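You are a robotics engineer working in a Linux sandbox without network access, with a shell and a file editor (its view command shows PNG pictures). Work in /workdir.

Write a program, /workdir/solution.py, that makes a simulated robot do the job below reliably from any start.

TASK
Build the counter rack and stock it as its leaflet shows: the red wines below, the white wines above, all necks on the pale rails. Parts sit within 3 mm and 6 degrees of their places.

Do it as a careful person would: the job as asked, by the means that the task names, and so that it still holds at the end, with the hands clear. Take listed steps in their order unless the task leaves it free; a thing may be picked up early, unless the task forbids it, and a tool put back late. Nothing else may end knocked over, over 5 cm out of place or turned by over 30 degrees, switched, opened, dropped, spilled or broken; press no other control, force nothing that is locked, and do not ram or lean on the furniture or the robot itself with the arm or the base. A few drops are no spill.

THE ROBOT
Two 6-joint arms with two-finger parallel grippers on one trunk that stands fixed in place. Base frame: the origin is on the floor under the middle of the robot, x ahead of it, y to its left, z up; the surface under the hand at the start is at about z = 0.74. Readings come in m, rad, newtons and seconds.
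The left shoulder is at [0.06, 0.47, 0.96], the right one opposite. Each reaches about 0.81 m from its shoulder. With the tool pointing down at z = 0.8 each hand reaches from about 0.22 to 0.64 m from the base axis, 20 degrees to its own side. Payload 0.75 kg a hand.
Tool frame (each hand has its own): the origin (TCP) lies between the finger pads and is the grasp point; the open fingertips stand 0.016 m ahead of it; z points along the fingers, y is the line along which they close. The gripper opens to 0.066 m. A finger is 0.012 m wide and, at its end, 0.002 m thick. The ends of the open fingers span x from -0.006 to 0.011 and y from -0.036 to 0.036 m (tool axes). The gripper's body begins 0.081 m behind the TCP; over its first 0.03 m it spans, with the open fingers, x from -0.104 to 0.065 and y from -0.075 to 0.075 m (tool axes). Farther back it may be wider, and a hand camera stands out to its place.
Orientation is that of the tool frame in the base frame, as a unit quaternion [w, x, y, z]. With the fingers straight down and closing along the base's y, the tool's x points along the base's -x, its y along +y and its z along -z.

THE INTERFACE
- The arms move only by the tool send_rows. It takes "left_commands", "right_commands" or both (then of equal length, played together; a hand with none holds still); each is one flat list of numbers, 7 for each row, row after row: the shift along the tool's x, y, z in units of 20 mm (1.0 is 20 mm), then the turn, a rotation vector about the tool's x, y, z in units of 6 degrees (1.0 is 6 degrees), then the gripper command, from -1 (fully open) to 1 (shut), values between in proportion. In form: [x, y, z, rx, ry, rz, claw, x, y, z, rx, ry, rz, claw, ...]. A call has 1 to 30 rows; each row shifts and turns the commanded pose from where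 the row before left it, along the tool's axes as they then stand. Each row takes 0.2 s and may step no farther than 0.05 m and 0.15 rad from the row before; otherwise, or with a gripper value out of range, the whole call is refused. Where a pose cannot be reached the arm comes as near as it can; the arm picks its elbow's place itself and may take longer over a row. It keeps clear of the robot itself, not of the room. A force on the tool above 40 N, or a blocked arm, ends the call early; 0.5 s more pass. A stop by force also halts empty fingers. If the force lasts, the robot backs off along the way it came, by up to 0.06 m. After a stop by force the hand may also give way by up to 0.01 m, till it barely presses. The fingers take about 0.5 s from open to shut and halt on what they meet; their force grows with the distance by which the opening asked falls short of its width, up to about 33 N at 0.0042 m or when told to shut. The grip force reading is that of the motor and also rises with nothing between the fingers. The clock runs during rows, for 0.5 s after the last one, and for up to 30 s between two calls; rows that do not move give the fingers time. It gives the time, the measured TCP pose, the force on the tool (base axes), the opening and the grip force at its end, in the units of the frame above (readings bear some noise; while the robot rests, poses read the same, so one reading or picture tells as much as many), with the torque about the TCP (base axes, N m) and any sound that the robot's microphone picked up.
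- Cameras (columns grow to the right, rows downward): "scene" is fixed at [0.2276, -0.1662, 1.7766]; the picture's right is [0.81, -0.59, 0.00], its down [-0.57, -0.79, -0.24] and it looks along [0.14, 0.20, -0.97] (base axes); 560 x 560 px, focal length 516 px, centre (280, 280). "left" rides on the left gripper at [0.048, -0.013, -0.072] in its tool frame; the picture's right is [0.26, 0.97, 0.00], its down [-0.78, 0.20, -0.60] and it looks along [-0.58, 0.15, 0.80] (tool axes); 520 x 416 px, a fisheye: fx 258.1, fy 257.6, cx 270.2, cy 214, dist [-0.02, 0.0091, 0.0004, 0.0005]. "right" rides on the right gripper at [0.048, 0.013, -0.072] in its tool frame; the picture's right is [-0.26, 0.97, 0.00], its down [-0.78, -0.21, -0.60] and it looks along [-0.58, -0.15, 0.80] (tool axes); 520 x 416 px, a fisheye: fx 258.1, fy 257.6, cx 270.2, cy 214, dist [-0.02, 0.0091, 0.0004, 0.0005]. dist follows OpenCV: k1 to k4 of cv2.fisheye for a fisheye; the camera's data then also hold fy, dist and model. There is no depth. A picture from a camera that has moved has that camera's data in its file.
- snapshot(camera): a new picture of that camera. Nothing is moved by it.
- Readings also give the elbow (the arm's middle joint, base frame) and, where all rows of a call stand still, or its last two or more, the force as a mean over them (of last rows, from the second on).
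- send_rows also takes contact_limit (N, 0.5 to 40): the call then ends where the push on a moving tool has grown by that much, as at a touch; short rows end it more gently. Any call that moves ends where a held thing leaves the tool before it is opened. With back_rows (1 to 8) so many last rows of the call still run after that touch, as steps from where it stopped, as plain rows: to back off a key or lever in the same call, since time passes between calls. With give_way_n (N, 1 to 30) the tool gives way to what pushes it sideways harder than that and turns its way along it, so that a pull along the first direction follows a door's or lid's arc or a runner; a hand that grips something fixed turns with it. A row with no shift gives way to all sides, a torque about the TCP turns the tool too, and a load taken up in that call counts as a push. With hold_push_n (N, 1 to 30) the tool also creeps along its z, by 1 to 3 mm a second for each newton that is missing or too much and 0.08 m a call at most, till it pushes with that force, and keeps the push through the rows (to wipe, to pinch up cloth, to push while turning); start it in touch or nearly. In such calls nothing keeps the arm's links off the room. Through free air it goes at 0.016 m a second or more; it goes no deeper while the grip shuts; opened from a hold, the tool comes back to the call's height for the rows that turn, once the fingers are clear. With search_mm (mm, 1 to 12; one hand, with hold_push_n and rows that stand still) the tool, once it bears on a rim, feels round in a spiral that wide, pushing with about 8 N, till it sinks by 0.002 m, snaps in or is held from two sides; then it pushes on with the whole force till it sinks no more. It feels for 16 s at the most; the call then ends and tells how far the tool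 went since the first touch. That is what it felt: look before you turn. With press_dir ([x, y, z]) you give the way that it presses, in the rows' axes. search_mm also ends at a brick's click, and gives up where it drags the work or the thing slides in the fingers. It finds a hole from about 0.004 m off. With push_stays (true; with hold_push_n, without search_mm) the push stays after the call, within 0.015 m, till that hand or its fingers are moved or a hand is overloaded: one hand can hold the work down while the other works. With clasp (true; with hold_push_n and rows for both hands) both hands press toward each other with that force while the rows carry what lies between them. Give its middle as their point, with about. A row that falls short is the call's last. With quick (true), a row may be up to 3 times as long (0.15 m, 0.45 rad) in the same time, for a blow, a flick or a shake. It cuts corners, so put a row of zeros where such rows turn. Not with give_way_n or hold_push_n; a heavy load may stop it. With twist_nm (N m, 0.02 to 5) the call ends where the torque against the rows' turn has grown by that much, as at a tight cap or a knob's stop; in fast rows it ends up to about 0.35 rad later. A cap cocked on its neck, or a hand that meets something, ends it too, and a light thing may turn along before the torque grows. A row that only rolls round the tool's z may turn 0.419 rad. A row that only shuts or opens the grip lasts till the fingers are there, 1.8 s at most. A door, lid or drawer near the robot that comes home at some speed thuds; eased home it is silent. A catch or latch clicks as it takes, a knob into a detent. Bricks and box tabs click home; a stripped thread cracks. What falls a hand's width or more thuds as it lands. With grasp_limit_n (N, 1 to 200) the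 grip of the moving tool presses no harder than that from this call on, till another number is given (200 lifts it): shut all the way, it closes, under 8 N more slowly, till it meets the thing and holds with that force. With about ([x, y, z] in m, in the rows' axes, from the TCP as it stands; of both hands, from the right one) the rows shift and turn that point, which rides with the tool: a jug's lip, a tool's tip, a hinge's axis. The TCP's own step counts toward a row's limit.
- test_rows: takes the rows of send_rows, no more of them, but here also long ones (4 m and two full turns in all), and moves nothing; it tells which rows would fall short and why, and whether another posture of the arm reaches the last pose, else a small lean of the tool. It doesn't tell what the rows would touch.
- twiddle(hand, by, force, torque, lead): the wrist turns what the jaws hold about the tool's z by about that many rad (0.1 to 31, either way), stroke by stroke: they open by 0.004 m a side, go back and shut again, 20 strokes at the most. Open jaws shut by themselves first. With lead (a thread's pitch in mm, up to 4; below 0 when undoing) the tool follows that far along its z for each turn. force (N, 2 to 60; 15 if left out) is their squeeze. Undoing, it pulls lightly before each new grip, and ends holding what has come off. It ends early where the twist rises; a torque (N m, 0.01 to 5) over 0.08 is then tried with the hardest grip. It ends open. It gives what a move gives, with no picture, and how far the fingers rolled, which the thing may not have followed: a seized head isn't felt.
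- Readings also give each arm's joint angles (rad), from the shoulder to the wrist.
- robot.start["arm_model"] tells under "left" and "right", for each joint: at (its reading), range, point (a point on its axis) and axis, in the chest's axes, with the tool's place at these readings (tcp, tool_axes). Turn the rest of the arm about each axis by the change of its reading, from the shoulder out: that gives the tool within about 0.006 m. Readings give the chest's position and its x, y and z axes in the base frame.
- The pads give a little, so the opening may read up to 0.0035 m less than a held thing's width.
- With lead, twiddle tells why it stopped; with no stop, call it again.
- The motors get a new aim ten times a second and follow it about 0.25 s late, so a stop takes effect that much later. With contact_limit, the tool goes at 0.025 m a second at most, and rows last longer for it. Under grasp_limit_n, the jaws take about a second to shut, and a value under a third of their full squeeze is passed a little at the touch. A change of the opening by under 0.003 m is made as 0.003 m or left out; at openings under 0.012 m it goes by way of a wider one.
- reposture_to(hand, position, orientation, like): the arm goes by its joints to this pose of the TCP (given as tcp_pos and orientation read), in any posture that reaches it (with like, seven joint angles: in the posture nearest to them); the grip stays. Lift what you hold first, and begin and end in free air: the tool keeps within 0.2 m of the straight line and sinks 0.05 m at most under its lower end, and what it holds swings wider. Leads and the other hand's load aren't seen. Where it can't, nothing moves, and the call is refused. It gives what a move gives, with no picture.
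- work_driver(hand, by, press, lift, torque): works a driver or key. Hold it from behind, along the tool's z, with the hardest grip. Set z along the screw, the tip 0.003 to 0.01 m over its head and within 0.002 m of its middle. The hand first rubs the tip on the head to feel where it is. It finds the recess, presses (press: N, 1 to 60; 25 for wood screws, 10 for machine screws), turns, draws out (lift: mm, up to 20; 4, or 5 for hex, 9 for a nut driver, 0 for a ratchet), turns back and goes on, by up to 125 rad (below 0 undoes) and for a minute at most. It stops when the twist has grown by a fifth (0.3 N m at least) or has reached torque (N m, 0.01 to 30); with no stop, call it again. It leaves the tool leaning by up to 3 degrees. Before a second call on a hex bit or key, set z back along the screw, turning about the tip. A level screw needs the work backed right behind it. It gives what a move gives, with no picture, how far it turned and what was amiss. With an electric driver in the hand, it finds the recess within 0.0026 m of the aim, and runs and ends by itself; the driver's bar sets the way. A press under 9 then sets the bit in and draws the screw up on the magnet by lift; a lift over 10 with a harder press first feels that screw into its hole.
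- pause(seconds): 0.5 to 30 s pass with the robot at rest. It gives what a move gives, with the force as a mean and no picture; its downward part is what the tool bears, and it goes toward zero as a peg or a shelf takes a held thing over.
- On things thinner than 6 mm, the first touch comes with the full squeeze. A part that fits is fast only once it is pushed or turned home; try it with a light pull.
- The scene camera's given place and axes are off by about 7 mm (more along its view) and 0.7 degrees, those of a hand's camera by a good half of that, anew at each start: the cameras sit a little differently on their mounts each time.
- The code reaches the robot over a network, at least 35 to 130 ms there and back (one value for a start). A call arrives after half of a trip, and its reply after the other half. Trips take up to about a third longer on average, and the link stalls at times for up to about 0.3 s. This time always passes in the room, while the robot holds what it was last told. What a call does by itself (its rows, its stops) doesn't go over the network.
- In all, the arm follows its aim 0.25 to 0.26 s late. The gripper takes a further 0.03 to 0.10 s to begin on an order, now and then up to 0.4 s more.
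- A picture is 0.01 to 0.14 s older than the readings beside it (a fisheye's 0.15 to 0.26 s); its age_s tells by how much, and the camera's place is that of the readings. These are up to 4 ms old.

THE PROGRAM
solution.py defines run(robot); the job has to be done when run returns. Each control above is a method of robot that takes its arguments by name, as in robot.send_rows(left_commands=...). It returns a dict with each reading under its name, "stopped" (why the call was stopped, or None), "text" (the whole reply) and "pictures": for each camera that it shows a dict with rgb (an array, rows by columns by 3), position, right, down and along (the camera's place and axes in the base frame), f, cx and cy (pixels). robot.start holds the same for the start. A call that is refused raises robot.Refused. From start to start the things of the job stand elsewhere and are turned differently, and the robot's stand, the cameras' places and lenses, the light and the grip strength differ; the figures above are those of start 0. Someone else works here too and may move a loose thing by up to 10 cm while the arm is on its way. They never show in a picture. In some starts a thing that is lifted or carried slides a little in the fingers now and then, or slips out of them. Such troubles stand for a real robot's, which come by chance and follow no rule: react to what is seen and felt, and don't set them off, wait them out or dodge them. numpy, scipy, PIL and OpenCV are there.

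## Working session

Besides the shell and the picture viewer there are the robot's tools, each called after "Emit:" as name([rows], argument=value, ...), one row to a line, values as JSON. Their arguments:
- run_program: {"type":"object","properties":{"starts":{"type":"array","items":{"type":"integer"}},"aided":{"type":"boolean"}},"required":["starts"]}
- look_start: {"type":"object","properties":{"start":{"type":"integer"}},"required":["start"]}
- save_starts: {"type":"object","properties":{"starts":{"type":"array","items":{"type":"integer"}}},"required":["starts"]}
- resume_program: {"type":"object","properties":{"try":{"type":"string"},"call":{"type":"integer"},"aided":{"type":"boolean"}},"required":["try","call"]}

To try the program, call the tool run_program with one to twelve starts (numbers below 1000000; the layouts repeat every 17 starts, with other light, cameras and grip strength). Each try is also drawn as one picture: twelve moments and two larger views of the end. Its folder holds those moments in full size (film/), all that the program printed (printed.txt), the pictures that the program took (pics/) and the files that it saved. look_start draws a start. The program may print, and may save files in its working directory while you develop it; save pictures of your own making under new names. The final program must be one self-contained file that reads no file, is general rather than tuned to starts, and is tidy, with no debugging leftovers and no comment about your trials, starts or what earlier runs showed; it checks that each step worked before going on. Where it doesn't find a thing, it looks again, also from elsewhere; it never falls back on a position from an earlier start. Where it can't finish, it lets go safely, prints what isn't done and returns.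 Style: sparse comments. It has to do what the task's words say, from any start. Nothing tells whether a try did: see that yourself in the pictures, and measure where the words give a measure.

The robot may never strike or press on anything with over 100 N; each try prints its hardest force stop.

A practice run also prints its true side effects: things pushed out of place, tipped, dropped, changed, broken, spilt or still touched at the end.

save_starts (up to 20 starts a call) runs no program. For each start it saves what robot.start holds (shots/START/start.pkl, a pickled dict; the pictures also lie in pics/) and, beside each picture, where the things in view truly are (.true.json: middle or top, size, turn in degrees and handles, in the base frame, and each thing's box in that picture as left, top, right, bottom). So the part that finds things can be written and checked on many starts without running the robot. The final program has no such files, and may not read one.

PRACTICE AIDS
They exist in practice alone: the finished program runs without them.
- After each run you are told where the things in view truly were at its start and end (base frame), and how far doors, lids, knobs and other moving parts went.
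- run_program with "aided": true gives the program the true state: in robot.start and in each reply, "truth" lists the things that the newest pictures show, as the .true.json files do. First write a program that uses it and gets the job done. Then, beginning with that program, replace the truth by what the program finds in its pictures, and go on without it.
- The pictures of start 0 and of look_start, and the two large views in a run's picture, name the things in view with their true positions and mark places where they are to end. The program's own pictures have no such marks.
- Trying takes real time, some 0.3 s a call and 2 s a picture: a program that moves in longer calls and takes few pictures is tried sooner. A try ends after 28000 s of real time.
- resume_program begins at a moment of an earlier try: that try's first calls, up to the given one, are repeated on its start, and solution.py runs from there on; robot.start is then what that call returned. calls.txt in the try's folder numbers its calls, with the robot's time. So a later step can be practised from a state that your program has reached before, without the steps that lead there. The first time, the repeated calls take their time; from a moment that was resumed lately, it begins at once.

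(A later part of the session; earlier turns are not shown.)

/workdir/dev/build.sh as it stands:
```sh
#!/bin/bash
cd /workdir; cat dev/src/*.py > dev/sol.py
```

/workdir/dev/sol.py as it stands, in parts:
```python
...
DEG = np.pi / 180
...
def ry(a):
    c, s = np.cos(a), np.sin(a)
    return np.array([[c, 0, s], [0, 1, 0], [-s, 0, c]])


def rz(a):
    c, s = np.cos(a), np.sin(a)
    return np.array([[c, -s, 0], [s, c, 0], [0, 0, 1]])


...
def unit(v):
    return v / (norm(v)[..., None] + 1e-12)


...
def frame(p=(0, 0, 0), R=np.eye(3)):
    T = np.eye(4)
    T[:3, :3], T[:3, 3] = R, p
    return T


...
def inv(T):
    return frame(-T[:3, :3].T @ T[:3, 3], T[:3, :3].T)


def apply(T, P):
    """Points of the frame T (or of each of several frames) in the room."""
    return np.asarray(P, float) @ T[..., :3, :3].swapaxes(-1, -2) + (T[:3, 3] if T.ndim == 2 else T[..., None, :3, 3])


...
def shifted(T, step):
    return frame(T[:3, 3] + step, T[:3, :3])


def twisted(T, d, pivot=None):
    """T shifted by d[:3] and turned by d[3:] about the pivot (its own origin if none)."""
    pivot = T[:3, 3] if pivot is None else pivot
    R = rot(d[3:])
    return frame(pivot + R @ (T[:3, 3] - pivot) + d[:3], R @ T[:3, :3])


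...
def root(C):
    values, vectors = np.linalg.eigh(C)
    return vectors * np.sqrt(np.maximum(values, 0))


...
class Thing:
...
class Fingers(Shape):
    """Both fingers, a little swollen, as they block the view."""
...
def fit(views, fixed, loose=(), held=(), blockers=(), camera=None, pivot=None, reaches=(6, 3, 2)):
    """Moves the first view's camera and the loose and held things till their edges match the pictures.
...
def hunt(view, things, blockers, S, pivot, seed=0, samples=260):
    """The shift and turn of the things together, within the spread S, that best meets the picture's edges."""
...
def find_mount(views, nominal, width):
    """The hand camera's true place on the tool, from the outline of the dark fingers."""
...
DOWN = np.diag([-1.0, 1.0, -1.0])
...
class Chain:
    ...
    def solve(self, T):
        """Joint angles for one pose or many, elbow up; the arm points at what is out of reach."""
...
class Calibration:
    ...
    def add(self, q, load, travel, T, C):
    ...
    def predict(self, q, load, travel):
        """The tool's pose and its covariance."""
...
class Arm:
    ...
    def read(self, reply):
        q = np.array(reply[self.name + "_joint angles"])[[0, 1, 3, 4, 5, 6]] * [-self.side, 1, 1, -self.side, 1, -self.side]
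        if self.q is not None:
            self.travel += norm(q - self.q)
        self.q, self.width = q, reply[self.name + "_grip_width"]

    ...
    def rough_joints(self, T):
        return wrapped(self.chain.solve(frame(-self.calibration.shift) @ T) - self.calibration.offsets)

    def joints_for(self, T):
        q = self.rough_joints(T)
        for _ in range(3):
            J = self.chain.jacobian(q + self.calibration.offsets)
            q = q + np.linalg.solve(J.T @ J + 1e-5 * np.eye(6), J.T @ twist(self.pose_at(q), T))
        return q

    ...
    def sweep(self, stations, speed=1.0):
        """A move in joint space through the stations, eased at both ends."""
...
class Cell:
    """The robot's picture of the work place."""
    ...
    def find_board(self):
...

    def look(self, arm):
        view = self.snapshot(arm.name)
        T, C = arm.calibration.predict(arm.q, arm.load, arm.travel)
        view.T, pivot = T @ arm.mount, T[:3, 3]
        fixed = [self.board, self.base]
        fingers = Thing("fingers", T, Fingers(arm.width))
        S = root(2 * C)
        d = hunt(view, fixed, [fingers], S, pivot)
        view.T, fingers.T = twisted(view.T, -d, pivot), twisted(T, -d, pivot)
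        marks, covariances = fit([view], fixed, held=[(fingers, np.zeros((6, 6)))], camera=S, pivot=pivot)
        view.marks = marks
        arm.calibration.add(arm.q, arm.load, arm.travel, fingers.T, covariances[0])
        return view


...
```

View /workdir/v/a.png

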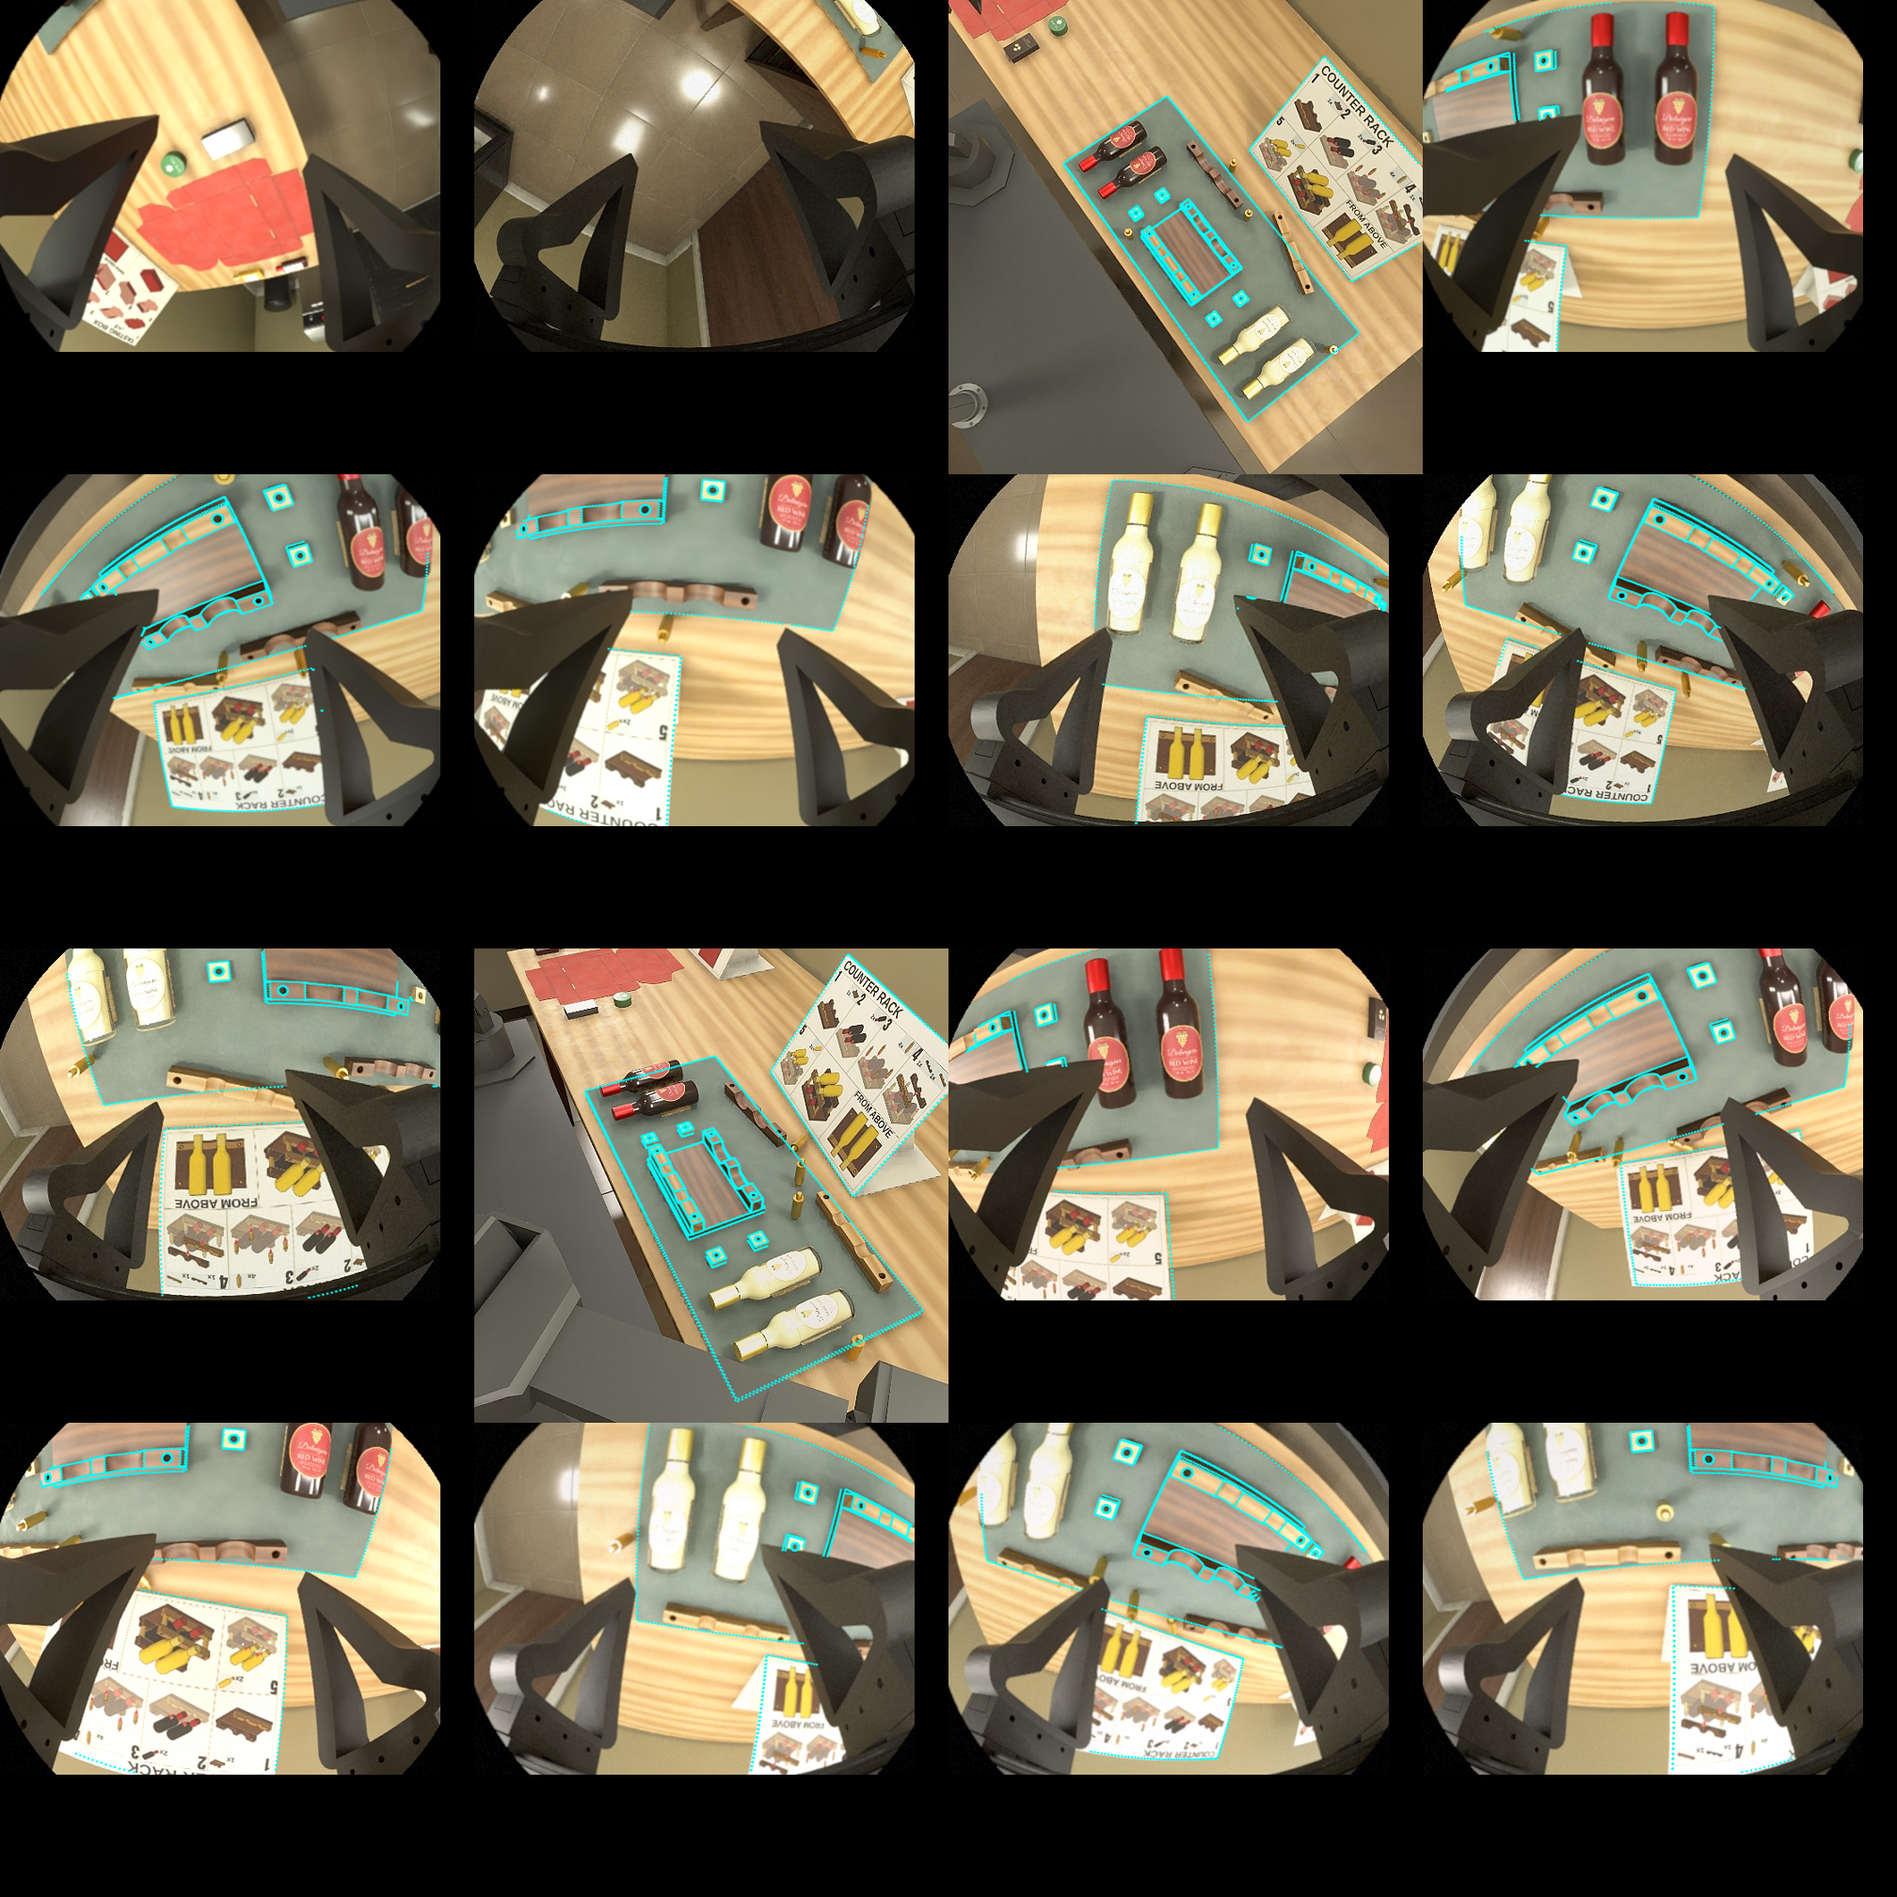

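```bash
cd /workdir && python - <<'E'
p='dev/src/50_cell.py';s=open(p).read()
a=s.index('    def look(self, arm):')
s=s[:a]+'''    def register(self, arm, view, q, travel):
        T, C = arm.calibration.predict(q, arm.load, travel)
        view.T, pivot = T @ arm.mount, T[:3, 3]
        fixed = [self.board, self.base]
        fingers = Thing("fingers", T, Fingers(arm.width))
        S = root(2 * C)
        d = hunt(view, fixed, [fingers], S, pivot)
        view.T, fingers.T = twisted(view.T, -d, pivot), twisted(T, -d, pivot)
        marks, covariances = fit([view], fixed, held=[(fingers, np.zeros((6, 6)))], camera=S, pivot=pivot)
        view.marks = marks
        arm.calibration.add(q, arm.load, travel, fingers.T, covariances[0])
        return view
'''
open(p,'w').write(s)
E
cat > dev/src/90_run.py <<'E'


def run(robot):
    import pickle
    log = []
    cell = Cell(robot)
    def park(arm):
        a = arm.side * 0.8
        arm.sweep([arm.chain.solve(frame(arm.chain.shoulder + rz(a) @ (0.27, 0, 0.08), rz(a) @ DOWN))])
    snap = robot.snapshot
    class R:
        def snapshot(self, camera):
            r = snap(camera=camera); log.append(dict(pic=r["pictures"][camera], cam=camera, truth=r.get("truth"))); return r
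    cell.robot = R()
    for arm in cell.arms:
        park(arm)
    view = cell.find_board()
    log[-1].update(T=view.T, board=cell.board.T, base=cell.base.T, leaflet=cell.leaflet.T)
    for arm in cell.arms:
        shots = []
        for x, y, turn, tilt in ((-0.05, 0.33, -15, -10), (-0.1, 0.1, -40, -5), (0.06, 0.12, -30, 20), (0.08, 0.32, 0, 15)):
            p = cell.board.p + (x, arm.side * y, 0.23)
            a = arm.side * turn * DEG
            T = frame(p, rz(a) @ ry(-tilt * DEG) @ DOWN)
            for _ in range(20):
                q = arm.rough_joints(T)
                if q[1] < 1.1 and q[2] > 0.7: break
                T = shifted(T, 0.015 * unit(arm.chain.shoulder - T[:3, 3]) * (1, 1, 0))
            arm.sweep([arm.joints_for(T)])
            shots.append((cell.snapshot(arm.name), arm.q, arm.travel, log[-1]))
        park(arm)
        views = [s[0] for s in shots]
        nominal = arm.mount
        single = [find_mount([v], arm.mount, arm.width) for v in views]
        arm.mount = find_mount(views, arm.mount, arm.width)
        print(arm.name, "mount", np.abs([((apply(m @ inv(arm.mount), [0.004, 0, 0.012]) - [0.004, 0, 0.012]) * 1000) for m in single]).max(1).round(2), end=" ")
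        for view, q, travel, entry in shots:
            cell.register(arm, view, q, travel)
            print([round(float(m[0]), 2) for m in view.marks.values()][:2], end=" ")
            entry.update(T=view.T, tool=view.T @ inv(arm.mount), width=arm.width, q=q, mount=arm.mount, nominal=nominal, travel=travel)
        print()
    pickle.dump(log, open("log.pkl", "wb"))
E
dev/build.sh; cp dev/sol.py solution.py; cd dev; python -c "import sol"
```

```text
(no output)
```

Emit:
run_program(starts=[17,18,19,20,21,22,23,24,25], aided=true)

```text
start 17: the program ran to its end; ended at 43 s after 21 calls; force stops 0; side effects: none; picture: runs/007_start17/film.png
truly, at the start (base frame, m): brass rack post middle [0.272, 0.117, 0.785], turned -86.0 degrees; brass rack post middle [0.485, -0.369, 0.785], turned 18.0 degrees; brass rack post middle [0.582, 0.113, 0.775], turned 65.0 degrees; brass rack post middle [0.529, -0.013, 0.785], turned 148.0 degrees; pale neck rail middle [0.565, -0.146, 0.764], turned -108.0 degrees; dark body rail middle [0.534, 0.125, 0.764], turned -90.0 degrees; sealed red quarter bottle middle [0.365, 0.245, 0.775], turned 90.0 degrees; sealed red quarter bottle middle [0.365, 0.333, 0.775], turned 90.0 degrees; sealed white quarter bottle middle [0.365, -0.245, 0.775], turned 90.0 degrees; sealed white quarter bottle middle [0.365, -0.333, 0.775], turned 90.0 degrees; bottle rack base middle [0.369, 0.0, 0.77], turned -90.0 degrees; counter rack work board middle [0.409, 0.0, 0.751], turned -90.0 degrees; counter rack leaflet middle [0.745, -0.079, 0.873], turned -92.0 degrees
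truly, at the end (base frame, m): brass rack post middle [0.272, 0.117, 0.785], turned -86.0 degrees; brass rack post middle [0.485, -0.369, 0.785], turned 18.0 degrees; brass rack post middle [0.582, 0.113, 0.775], turned 65.0 degrees; brass rack post middle [0.529, -0.013, 0.785], turned 148.0 degrees; pale neck rail middle [0.565, -0.146, 0.764], turned -108.0 degrees; dark body rail middle [0.534, 0.125, 0.764], turned -90.0 degrees; sealed red quarter bottle middle [0.365, 0.245, 0.775], turned 90.0 degrees; sealed red quarter bottle middle [0.365, 0.333, 0.775], turned 90.0 degrees; sealed white quarter bottle middle [0.365, -0.245, 0.775], turned 90.0 degrees; sealed white quarter bottle middle [0.365, -0.333, 0.775], turned 90.0 degrees; chocolate carton middle [0.334, 0.745, 0.75], turned -90.0 degrees; sealed tea tin middle [0.454, 0.745, 0.751], turned -90.0 degrees
left mount [ 0.07  0.02 13.21  0.08] [0.7, 0.57] [0.49, 0.65] [0.57, 0.59] [0.72, 0.0] 
right mount [0.09 0.15 0.16 0.1 ] [0.65, 0.78] [0.69, 0.71] [0.61, 0.66] [0.67, 0.0]

start 18: the program ran to its end; ended at 44 s after 21 calls; force stops 0; side effects: none; picture: runs/007_start18/film.png
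truly, at the start (base frame, m): brass rack post middle [0.494, 0.045, 0.785], turned -85.0 degrees; brass rack post middle [0.525, -0.128, 0.785], turned 118.0 degrees; brass rack post middle [0.391, 0.293, 0.775], turned -27.0 degrees; brass rack post middle [0.386, -0.287, 0.785], turned 99.0 degrees; pale neck rail middle [0.658, -0.201, 0.751], turned -96.0 degrees; dark body rail middle [0.56, 0.118, 0.764], turned -95.0 degrees; sealed red quarter bottle middle [0.415, 0.145, 0.775], turned 90.0 degrees; sealed red quarter bottle middle [0.415, 0.233, 0.775], turned 90.0 degrees; sealed white quarter bottle middle [0.415, -0.345, 0.775], turned 90.0 degrees; sealed white quarter bottle middle [0.415, -0.433, 0.775], turned 90.0 degrees; bottle rack base middle [0.419, -0.1, 0.77], turned -90.0 degrees; counter rack work board middle [0.459, -0.1, 0.751], turned -90.0 degrees
truly, at the end (base frame, m): brass rack post middle [0.494, 0.045, 0.785], turned -85.0 degrees; brass rack post middle [0.525, -0.128, 0.785], turned 118.0 degrees; brass rack post middle [0.391, 0.293, 0.775], turned -27.0 degrees; brass rack post middle [0.386, -0.287, 0.785], turned 99.0 degrees; pale neck rail middle [0.658, -0.201, 0.751], turned -96.0 degrees; dark body rail middle [0.56, 0.118, 0.764], turned -95.0 degrees; sealed red quarter bottle middle [0.415, 0.145, 0.775], turned 90.0 degrees; sealed red quarter bottle middle [0.415, 0.233, 0.775], turned 90.0 degrees; sealed white quarter bottle middle [0.415, -0.345, 0.775], turned 90.0 degrees; sealed white quarter bottle middle [0.415, -0.433, 0.775], turned 90.0 degrees; chocolate carton middle [0.384, 0.645, 0.75], turned -90.0 degrees; sealed tea tin middle [0.504, 0.645, 0.751], turned -90.0 degrees
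left mount [0.04 0.03 0.22 0.04] [0.68, 0.63] [0.57, 0.59] [0.62, 0.55] [0.64, 0.0] 
right mount [0.12 0.15 0.06 0.61] [0.57, 0.77] [0.56, 0.69] [0.71, 0.71] [0.64, 0.0]

start 19: the program ran to its end; ended at 42 s after 21 calls; force stops 0; side effects: none; picture: runs/007_start19/film.png
truly, at the start (base frame, m): brass rack post middle [0.265, -0.104, 0.785], turned -17.0 degrees; brass rack post middle [0.36, -0.295, 0.785], turned -77.0 degrees; brass rack post middle [0.569, -0.088, 0.785], turned 31.0 degrees; brass rack post middle [0.501, -0.481, 0.785], turned -153.0 degrees; pale neck rail middle [0.562, -0.327, 0.764], turned 95.0 degrees; dark body rail middle [0.534, -0.025, 0.764], turned -90.0 degrees; sealed red quarter bottle middle [0.365, 0.095, 0.775], turned 90.0 degrees; sealed red quarter bottle middle [0.365, 0.183, 0.775], turned 90.0 degrees; sealed white quarter bottle middle [0.365, -0.395, 0.775], turned 90.0 degrees; sealed white quarter bottle middle [0.365, -0.483, 0.775], turned 90.0 degrees; bottle rack base middle [0.369, -0.15, 0.77], turned -90.0 degrees; counter rack work board middle [0.409, -0.15, 0.751], turned -90.0 degrees
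truly, at the end (base frame, m): brass rack post middle [0.265, -0.104, 0.785], turned -17.0 degrees; brass rack post middle [0.36, -0.295, 0.785], turned -77.0 degrees; brass rack post middle [0.569, -0.088, 0.785], turned 31.0 degrees; brass rack post middle [0.501, -0.481, 0.785], turned -153.0 degrees; pale neck rail middle [0.562, -0.327, 0.764], turned 95.0 degrees; dark body rail middle [0.534, -0.025, 0.764], turned -90.0 degrees; sealed red quarter bottle middle [0.365, 0.095, 0.775], turned 90.0 degrees; sealed red quarter bottle middle [0.365, 0.183, 0.775], turned 90.0 degrees; sealed white quarter bottle middle [0.365, -0.395, 0.775], turned 90.0 degrees; sealed white quarter bottle middle [0.365, -0.483, 0.775], turned 90.0 degrees; chocolate carton middle [0.334, 0.595, 0.75], turned -90.0 degrees; sealed tea tin middle [0.454, 0.595, 0.751], turned -90.0 degrees
left mount [0.02 0.13 0.02 0.02] [0.77, 0.73] [0.68, 0.69] [0.75, 0.69] [0.83, 0.0] 
right mount [0.02 0.03 0.02 0.06] [0.66, 0.72] [0.62, 0.66] [0.57, 0.59] [0.6, 0.0]

start 20: the program ran to its end; ended at 42 s after 21 calls; force stops 0; side effects: none; picture: runs/007_start20/film.png
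truly, at the start (base frame, m): brass rack post middle [0.598, 0.184, 0.785], turned 130.0 degrees; brass rack post middle [0.586, -0.413, 0.785], turned -38.0 degrees; brass rack post middle [0.361, -0.187, 0.785], turned -8.0 degrees; brass rack post middle [0.351, -0.044, 0.785], turned -156.0 degrees; pale neck rail middle [0.634, -0.225, 0.764], turned -90.0 degrees; dark body rail middle [0.634, 0.025, 0.764], turned -90.0 degrees; sealed red quarter bottle middle [0.465, 0.145, 0.775], turned 90.0 degrees; sealed red quarter bottle middle [0.465, 0.233, 0.775], turned 90.0 degrees; sealed white quarter bottle middle [0.465, -0.345, 0.775], turned 90.0 degrees; sealed white quarter bottle middle [0.465, -0.433, 0.775], turned 90.0 degrees; chocolate carton middle [0.434, 0.645, 0.75], turned -90.0 degrees; sealed tea tin middle [0.554, 0.645, 0.751], turned -90.0 degrees; bottle rack base middle [0.469, -0.1, 0.77], turned -90.0 degrees; counter rack work board middle [0.509, -0.1, 0.751], turned -90.0 degrees
truly, at the end (base frame, m): brass rack post middle [0.598, 0.184, 0.785], turned 130.0 degrees; brass rack post middle [0.586, -0.413, 0.785], turned -38.0 degrees; brass rack post middle [0.361, -0.187, 0.785], turned -8.0 degrees; brass rack post middle [0.351, -0.044, 0.785], turned -156.0 degrees; pale neck rail middle [0.634, -0.225, 0.764], turned -90.0 degrees; dark body rail middle [0.634, 0.025, 0.764], turned -90.0 degrees; sealed red quarter bottle middle [0.465, 0.145, 0.775], turned 90.0 degrees; sealed red quarter bottle middle [0.465, 0.233, 0.775], turned 90.0 degrees; sealed white quarter bottle middle [0.465, -0.345, 0.775], turned 90.0 degrees; sealed white quarter bottle middle [0.465, -0.433, 0.775], turned 90.0 degrees; chocolate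 carton middle [0.434, 0.645, 0.75], turned -90.0 degrees; sealed tea tin middle [0.554, 0.645, 0.751], turned -90.0 degrees
left mount [7.86 0.06 0.04 0.04] [0.74, 0.7] [0.69, 0.67] [0.74, 0.71] [0.82, 0.0] 
right mount [0.07 0.08 0.06 0.08] [0.79, 0.81] [0.64, 0.72] [0.8, 0.62] [0.84, 0.0]

start 21: the program ran to its end; ended at 45 s after 21 calls; force stops 0; side effects: none; picture: runs/007_start21/film.png
truly, at the start (base frame, m): brass rack post middle [0.287, 0.014, 0.775], turned 54.0 degrees; brass rack post middle [0.471, 0.095, 0.785], turned 12.0 degrees; brass rack post middle [0.401, 0.132, 0.785], turned -89.0 degrees; brass rack post middle [0.514, -0.217, 0.785], turned 41.0 degrees; pale neck rail middle [0.568, -0.26, 0.764], turned 93.0 degrees; dark body rail middle [0.601, 0.149, 0.764], turned 108.0 degrees; sealed red quarter bottle middle [0.415, 0.195, 0.775], turned 90.0 degrees; sealed red quarter bottle middle [0.415, 0.283, 0.775], turned 90.0 degrees; sealed white quarter bottle middle [0.415, -0.295, 0.775], turned 90.0 degrees; sealed white quarter bottle middle [0.415, -0.383, 0.775], turned 90.0 degrees; bottle rack base middle [0.419, -0.05, 0.77], turned -90.0 degrees; counter rack work board middle [0.459, -0.05, 0.751], turned -90.0 degrees
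truly, at the end (base frame, m): brass rack post middle [0.287, 0.014, 0.775], turned 54.0 degrees; brass rack post middle [0.471, 0.095, 0.785], turned 12.0 degrees; brass rack post middle [0.401, 0.132, 0.785], turned -89.0 degrees; brass rack post middle [0.514, -0.217, 0.785], turned 41.0 degrees; pale neck rail middle [0.568, -0.26, 0.764], turned 93.0 degrees; dark body rail middle [0.601, 0.149, 0.764], turned 108.0 degrees; sealed red quarter bottle middle [0.415, 0.195, 0.775], turned 90.0 degrees; sealed red quarter bottle middle [0.415, 0.283, 0.775], turned 90.0 degrees; sealed white quarter bottle middle [0.415, -0.295, 0.775], turned 90.0 degrees; sealed white quarter bottle middle [0.415, -0.383, 0.775], turned 90.0 degrees; chocolate carton middle [0.384, 0.695, 0.75], turned -90.0 degrees; sealed tea tin middle [0.504, 0.695, 0.751], turned -90.0 degrees
left mount [0.09 0.07 0.05 0.07] [0.72, 0.73] [0.61, 0.62] [0.65, 0.54] [0.65, 0.0] 
right mount [0.02 0.05 0.04 0.09] [0.71, 0.71] [0.57, 0.64] [0.67, 0.52] [0.74, 0.0]

start 22: the program ran to its end; ended at 44 s after 21 calls; force stops 0; side effects: none; picture: runs/007_start22/film.png
truly, at the start (base frame, m): brass rack post middle [0.386, 0.321, 0.749], turned 173.0 degrees; brass rack post middle [0.499, -0.061, 0.785], turned -108.0 degrees; brass rack post middle [0.476, 0.047, 0.785], turned 136.0 degrees; brass rack post middle [0.433, -0.265, 0.785], turned -105.0 degrees; pale neck rail middle [0.56, -0.198, 0.764], turned -112.0 degrees; dark body rail middle [0.532, 0.188, 0.764], turned 75.0 degrees; sealed red quarter bottle middle [0.365, 0.145, 0.775], turned 90.0 degrees; sealed red quarter bottle middle [0.365, 0.233, 0.775], turned 90.0 degrees; sealed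 white quarter bottle middle [0.365, -0.345, 0.775], turned 90.0 degrees; sealed white quarter bottle middle [0.365, -0.433, 0.775], turned 90.0 degrees; bottle rack base middle [0.369, -0.1, 0.77], turned -90.0 degrees; counter rack work board middle [0.409, -0.1, 0.751], turned -90.0 degrees; counter rack leaflet middle [0.754, -0.034, 0.873], turned -86.0 degrees
truly, at the end (base frame, m): brass rack post middle [0.386, 0.321, 0.749], turned 173.0 degrees; brass rack post middle [0.499, -0.061, 0.785], turned -108.0 degrees; brass rack post middle [0.476, 0.047, 0.785], turned 136.0 degrees; brass rack post middle [0.433, -0.265, 0.785], turned -105.0 degrees; pale neck rail middle [0.56, -0.198, 0.764], turned -112.0 degrees; dark body rail middle [0.532, 0.188, 0.764], turned 75.0 degrees; sealed red quarter bottle middle [0.365, 0.145, 0.775], turned 90.0 degrees; sealed red quarter bottle middle [0.365, 0.233, 0.775], turned 90.0 degrees; sealed white quarter bottle middle [0.365, -0.345, 0.775], turned 90.0 degrees; sealed white quarter bottle middle [0.365, -0.433, 0.775], turned 90.0 degrees; chocolate carton middle [0.334, 0.645, 0.75], turned -90.0 degrees; sealed tea tin middle [0.454, 0.645, 0.751], turned -90.0 degrees
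left mount [0.06 0.07 0.03 0.03] [0.67, 0.71] [0.54, 0.63] [0.45, 0.71] [0.76, 0.0] 
right mount [0.09 0.03 0.03 0.07] [0.74, 0.64] [0.51, 0.6] [0.59, 0.57] [0.7, 0.0]

start 23: the program ran to its end; ended at 45 s after 21 calls; force stops 0; side effects: none; picture: runs/007_start23/film.png
truly, at the start (base frame, m): brass rack post middle [0.537, 0.329, 0.785], turned -44.0 degrees; brass rack post middle [0.286, -0.002, 0.775], turned -156.0 degrees; brass rack post middle [0.37, -0.14, 0.785], turned 24.0 degrees; brass rack post middle [0.637, -0.166, 0.775], turned 108.0 degrees; pale neck rail middle [0.584, -0.125, 0.764], turned -90.0 degrees; dark body rail middle [0.64, 0.028, 0.76], turned 95.0 degrees; sealed red quarter bottle middle [0.415, 0.245, 0.775], turned 90.0 degrees; sealed red quarter bottle middle [0.415, 0.333, 0.775], turned 90.0 degrees; sealed white quarter bottle middle [0.415, -0.245, 0.775], turned 90.0 degrees; sealed white quarter bottle middle [0.415, -0.333, 0.775], turned 90.0 degrees; bottle rack base middle [0.419, 0.0, 0.77], turned -90.0 degrees; counter rack work board middle [0.459, 0.0, 0.751], turned -90.0 degrees
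truly, at the end (base frame, m): brass rack post middle [0.537, 0.329, 0.785], turned -44.0 degrees; brass rack post middle [0.286, -0.002, 0.775], turned -156.0 degrees; brass rack post middle [0.37, -0.14, 0.785], turned 24.0 degrees; brass rack post middle [0.637, -0.166, 0.775], turned 108.0 degrees; pale neck rail middle [0.584, -0.125, 0.764], turned -90.0 degrees; dark body rail middle [0.64, 0.028, 0.76], turned 95.0 degrees; sealed red quarter bottle middle [0.415, 0.245, 0.775], turned 90.0 degrees; sealed red quarter bottle middle [0.415, 0.333, 0.775], turned 90.0 degrees; sealed white quarter bottle middle [0.415, -0.245, 0.775], turned 90.0 degrees; sealed white quarter bottle middle [0.415, -0.333, 0.775], turned 90.0 degrees; sealed tea tin middle [0.504, 0.745, 0.751], turned -90.0 degrees
left mount [0.05 0.05 0.14 0.05] [0.76, 0.75] [0.66, 0.72] [0.71, 0.52] [0.72, 0.0] 
right mount [ 0.07  0.04  0.05 11.06] [0.75, 0.71] [0.68, 0.71] [0.75, 0.61] [0.73, 0.0]

start 24: the program ran to its end; ended at 43 s after 21 calls; force stops 0; side effects: none; picture: runs/007_start24/film.png
truly, at the start (base frame, m): brass rack post middle [0.27, -0.07, 0.785], turned -159.0 degrees; brass rack post middle [0.5, -0.279, 0.785], turned -174.0 degrees; brass rack post middle [0.266, -0.169, 0.785], turned 2.0 degrees; brass rack post middle [0.49, -0.026, 0.785], turned 12.0 degrees; pale neck rail middle [0.582, -0.354, 0.763], turned -65.0 degrees; dark body rail middle [0.581, -0.042, 0.762], turned 100.0 degrees; sealed red quarter bottle middle [0.365, 0.095, 0.775], turned 90.0 degrees; sealed red quarter bottle middle [0.365, 0.183, 0.775], turned 90.0 degrees; sealed white quarter bottle middle [0.365, -0.395, 0.775], turned 90.0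 degrees; sealed white quarter bottle middle [0.365, -0.483, 0.775], turned 90.0 degrees; bottle rack base middle [0.369, -0.15, 0.77], turned -90.0 degrees; counter rack work board middle [0.409, -0.15, 0.751], turned -90.0 degrees; counter rack leaflet middle [0.776, -0.031, 0.873], turned -83.0 degrees
truly, at the end (base frame, m): brass rack post middle [0.27, -0.07, 0.785], turned -159.0 degrees; brass rack post middle [0.5, -0.279, 0.785], turned -174.0 degrees; brass rack post middle [0.266, -0.169, 0.785], turned 2.0 degrees; brass rack post middle [0.49, -0.026, 0.785], turned 12.0 degrees; pale neck rail middle [0.582, -0.354, 0.763], turned -65.0 degrees; dark body rail middle [0.581, -0.042, 0.762], turned 100.0 degrees; sealed red quarter bottle middle [0.365, 0.095, 0.775], turned 90.0 degrees; sealed red quarter bottle middle [0.365, 0.183, 0.775], turned 90.0 degrees; sealed white quarter bottle middle [0.365, -0.395, 0.775], turned 90.0 degrees; sealed white quarter bottle middle [0.365, -0.483, 0.775], turned 90.0 degrees; sealed tea tin middle [0.454, 0.595, 0.751], turned -90.0 degrees
left mount [0.05 0.03 0.07 0.04] [0.65, 0.64] [0.74, 0.64] [0.67, 0.69] [0.68, 0.0] 
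right mount [0.05 0.07 0.04 0.04] [0.69, 0.73] [0.63, 0.68] [0.66, 0.57] [0.67, 0.0]

start 25: the program ran to its end; ended at 43 s after 21 calls; force stops 0; side effects: none; picture: runs/007_start25/film.png
truly, at the start (base frame, m): brass rack post middle [0.598, 0.026, 0.752], turned -62.0 degrees; brass rack post middle [0.428, -0.399, 0.775], turned -103.0 degrees; brass rack post middle [0.533, -0.074, 0.785], turned -153.0 degrees; brass rack post middle [0.485, -0.142, 0.785], turned -171.0 degrees; pale neck rail middle [0.543, -0.228, 0.764], turned 86.0 degrees; dark body rail middle [0.55, 0.139, 0.764], turned 95.0 degrees; sealed red quarter bottle middle [0.365, 0.245, 0.775], turned 90.0 degrees; sealed red quarter bottle middle [0.365, 0.333, 0.775], turned 90.0 degrees; sealed white quarter bottle middle [0.365, -0.245, 0.775], turned 90.0 degrees; sealed white quarter bottle middle [0.365, -0.333, 0.775], turned 90.0 degrees; bottle rack base middle [0.369, 0.0, 0.77], turned -90.0 degrees; counter rack work board middle [0.409, 0.0, 0.751], turned -90.0 degrees; counter rack leaflet middle [0.738, 0.058, 0.873], turned -98.0 degrees
truly, at the end (base frame, m): brass rack post middle [0.598, 0.026, 0.752], turned -62.0 degrees; brass rack post middle [0.428, -0.399, 0.775], turned -103.0 degrees; brass rack post middle [0.533, -0.074, 0.785], turned -153.0 degrees; brass rack post middle [0.485, -0.142, 0.785], turned -171.0 degrees; pale neck rail middle [0.543, -0.228, 0.764], turned 86.0 degrees; dark body rail middle [0.55, 0.139, 0.764], turned 95.0 degrees; sealed red quarter bottle middle [0.365, 0.245, 0.775], turned 90.0 degrees; sealed red quarter bottle middle [0.365, 0.333, 0.775], turned 90.0 degrees; sealed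 white quarter bottle middle [0.365, -0.245, 0.775], turned 90.0 degrees; sealed white quarter bottle middle [0.365, -0.333, 0.775], turned 90.0 degrees; sealed tea tin middle [0.454, 0.745, 0.751], turned -90.0 degrees
left mount [0.07 0.05 0.1  0.04] [0.78, 0.76] [0.63, 0.75] [0.66, 0.61] [0.73, 0.0] 
right mount [0.05 0.05 0.07 0.15] [0.73, 0.83] [0.6, 0.7] [0.7, 0.67] [0.74, 0.0]
```

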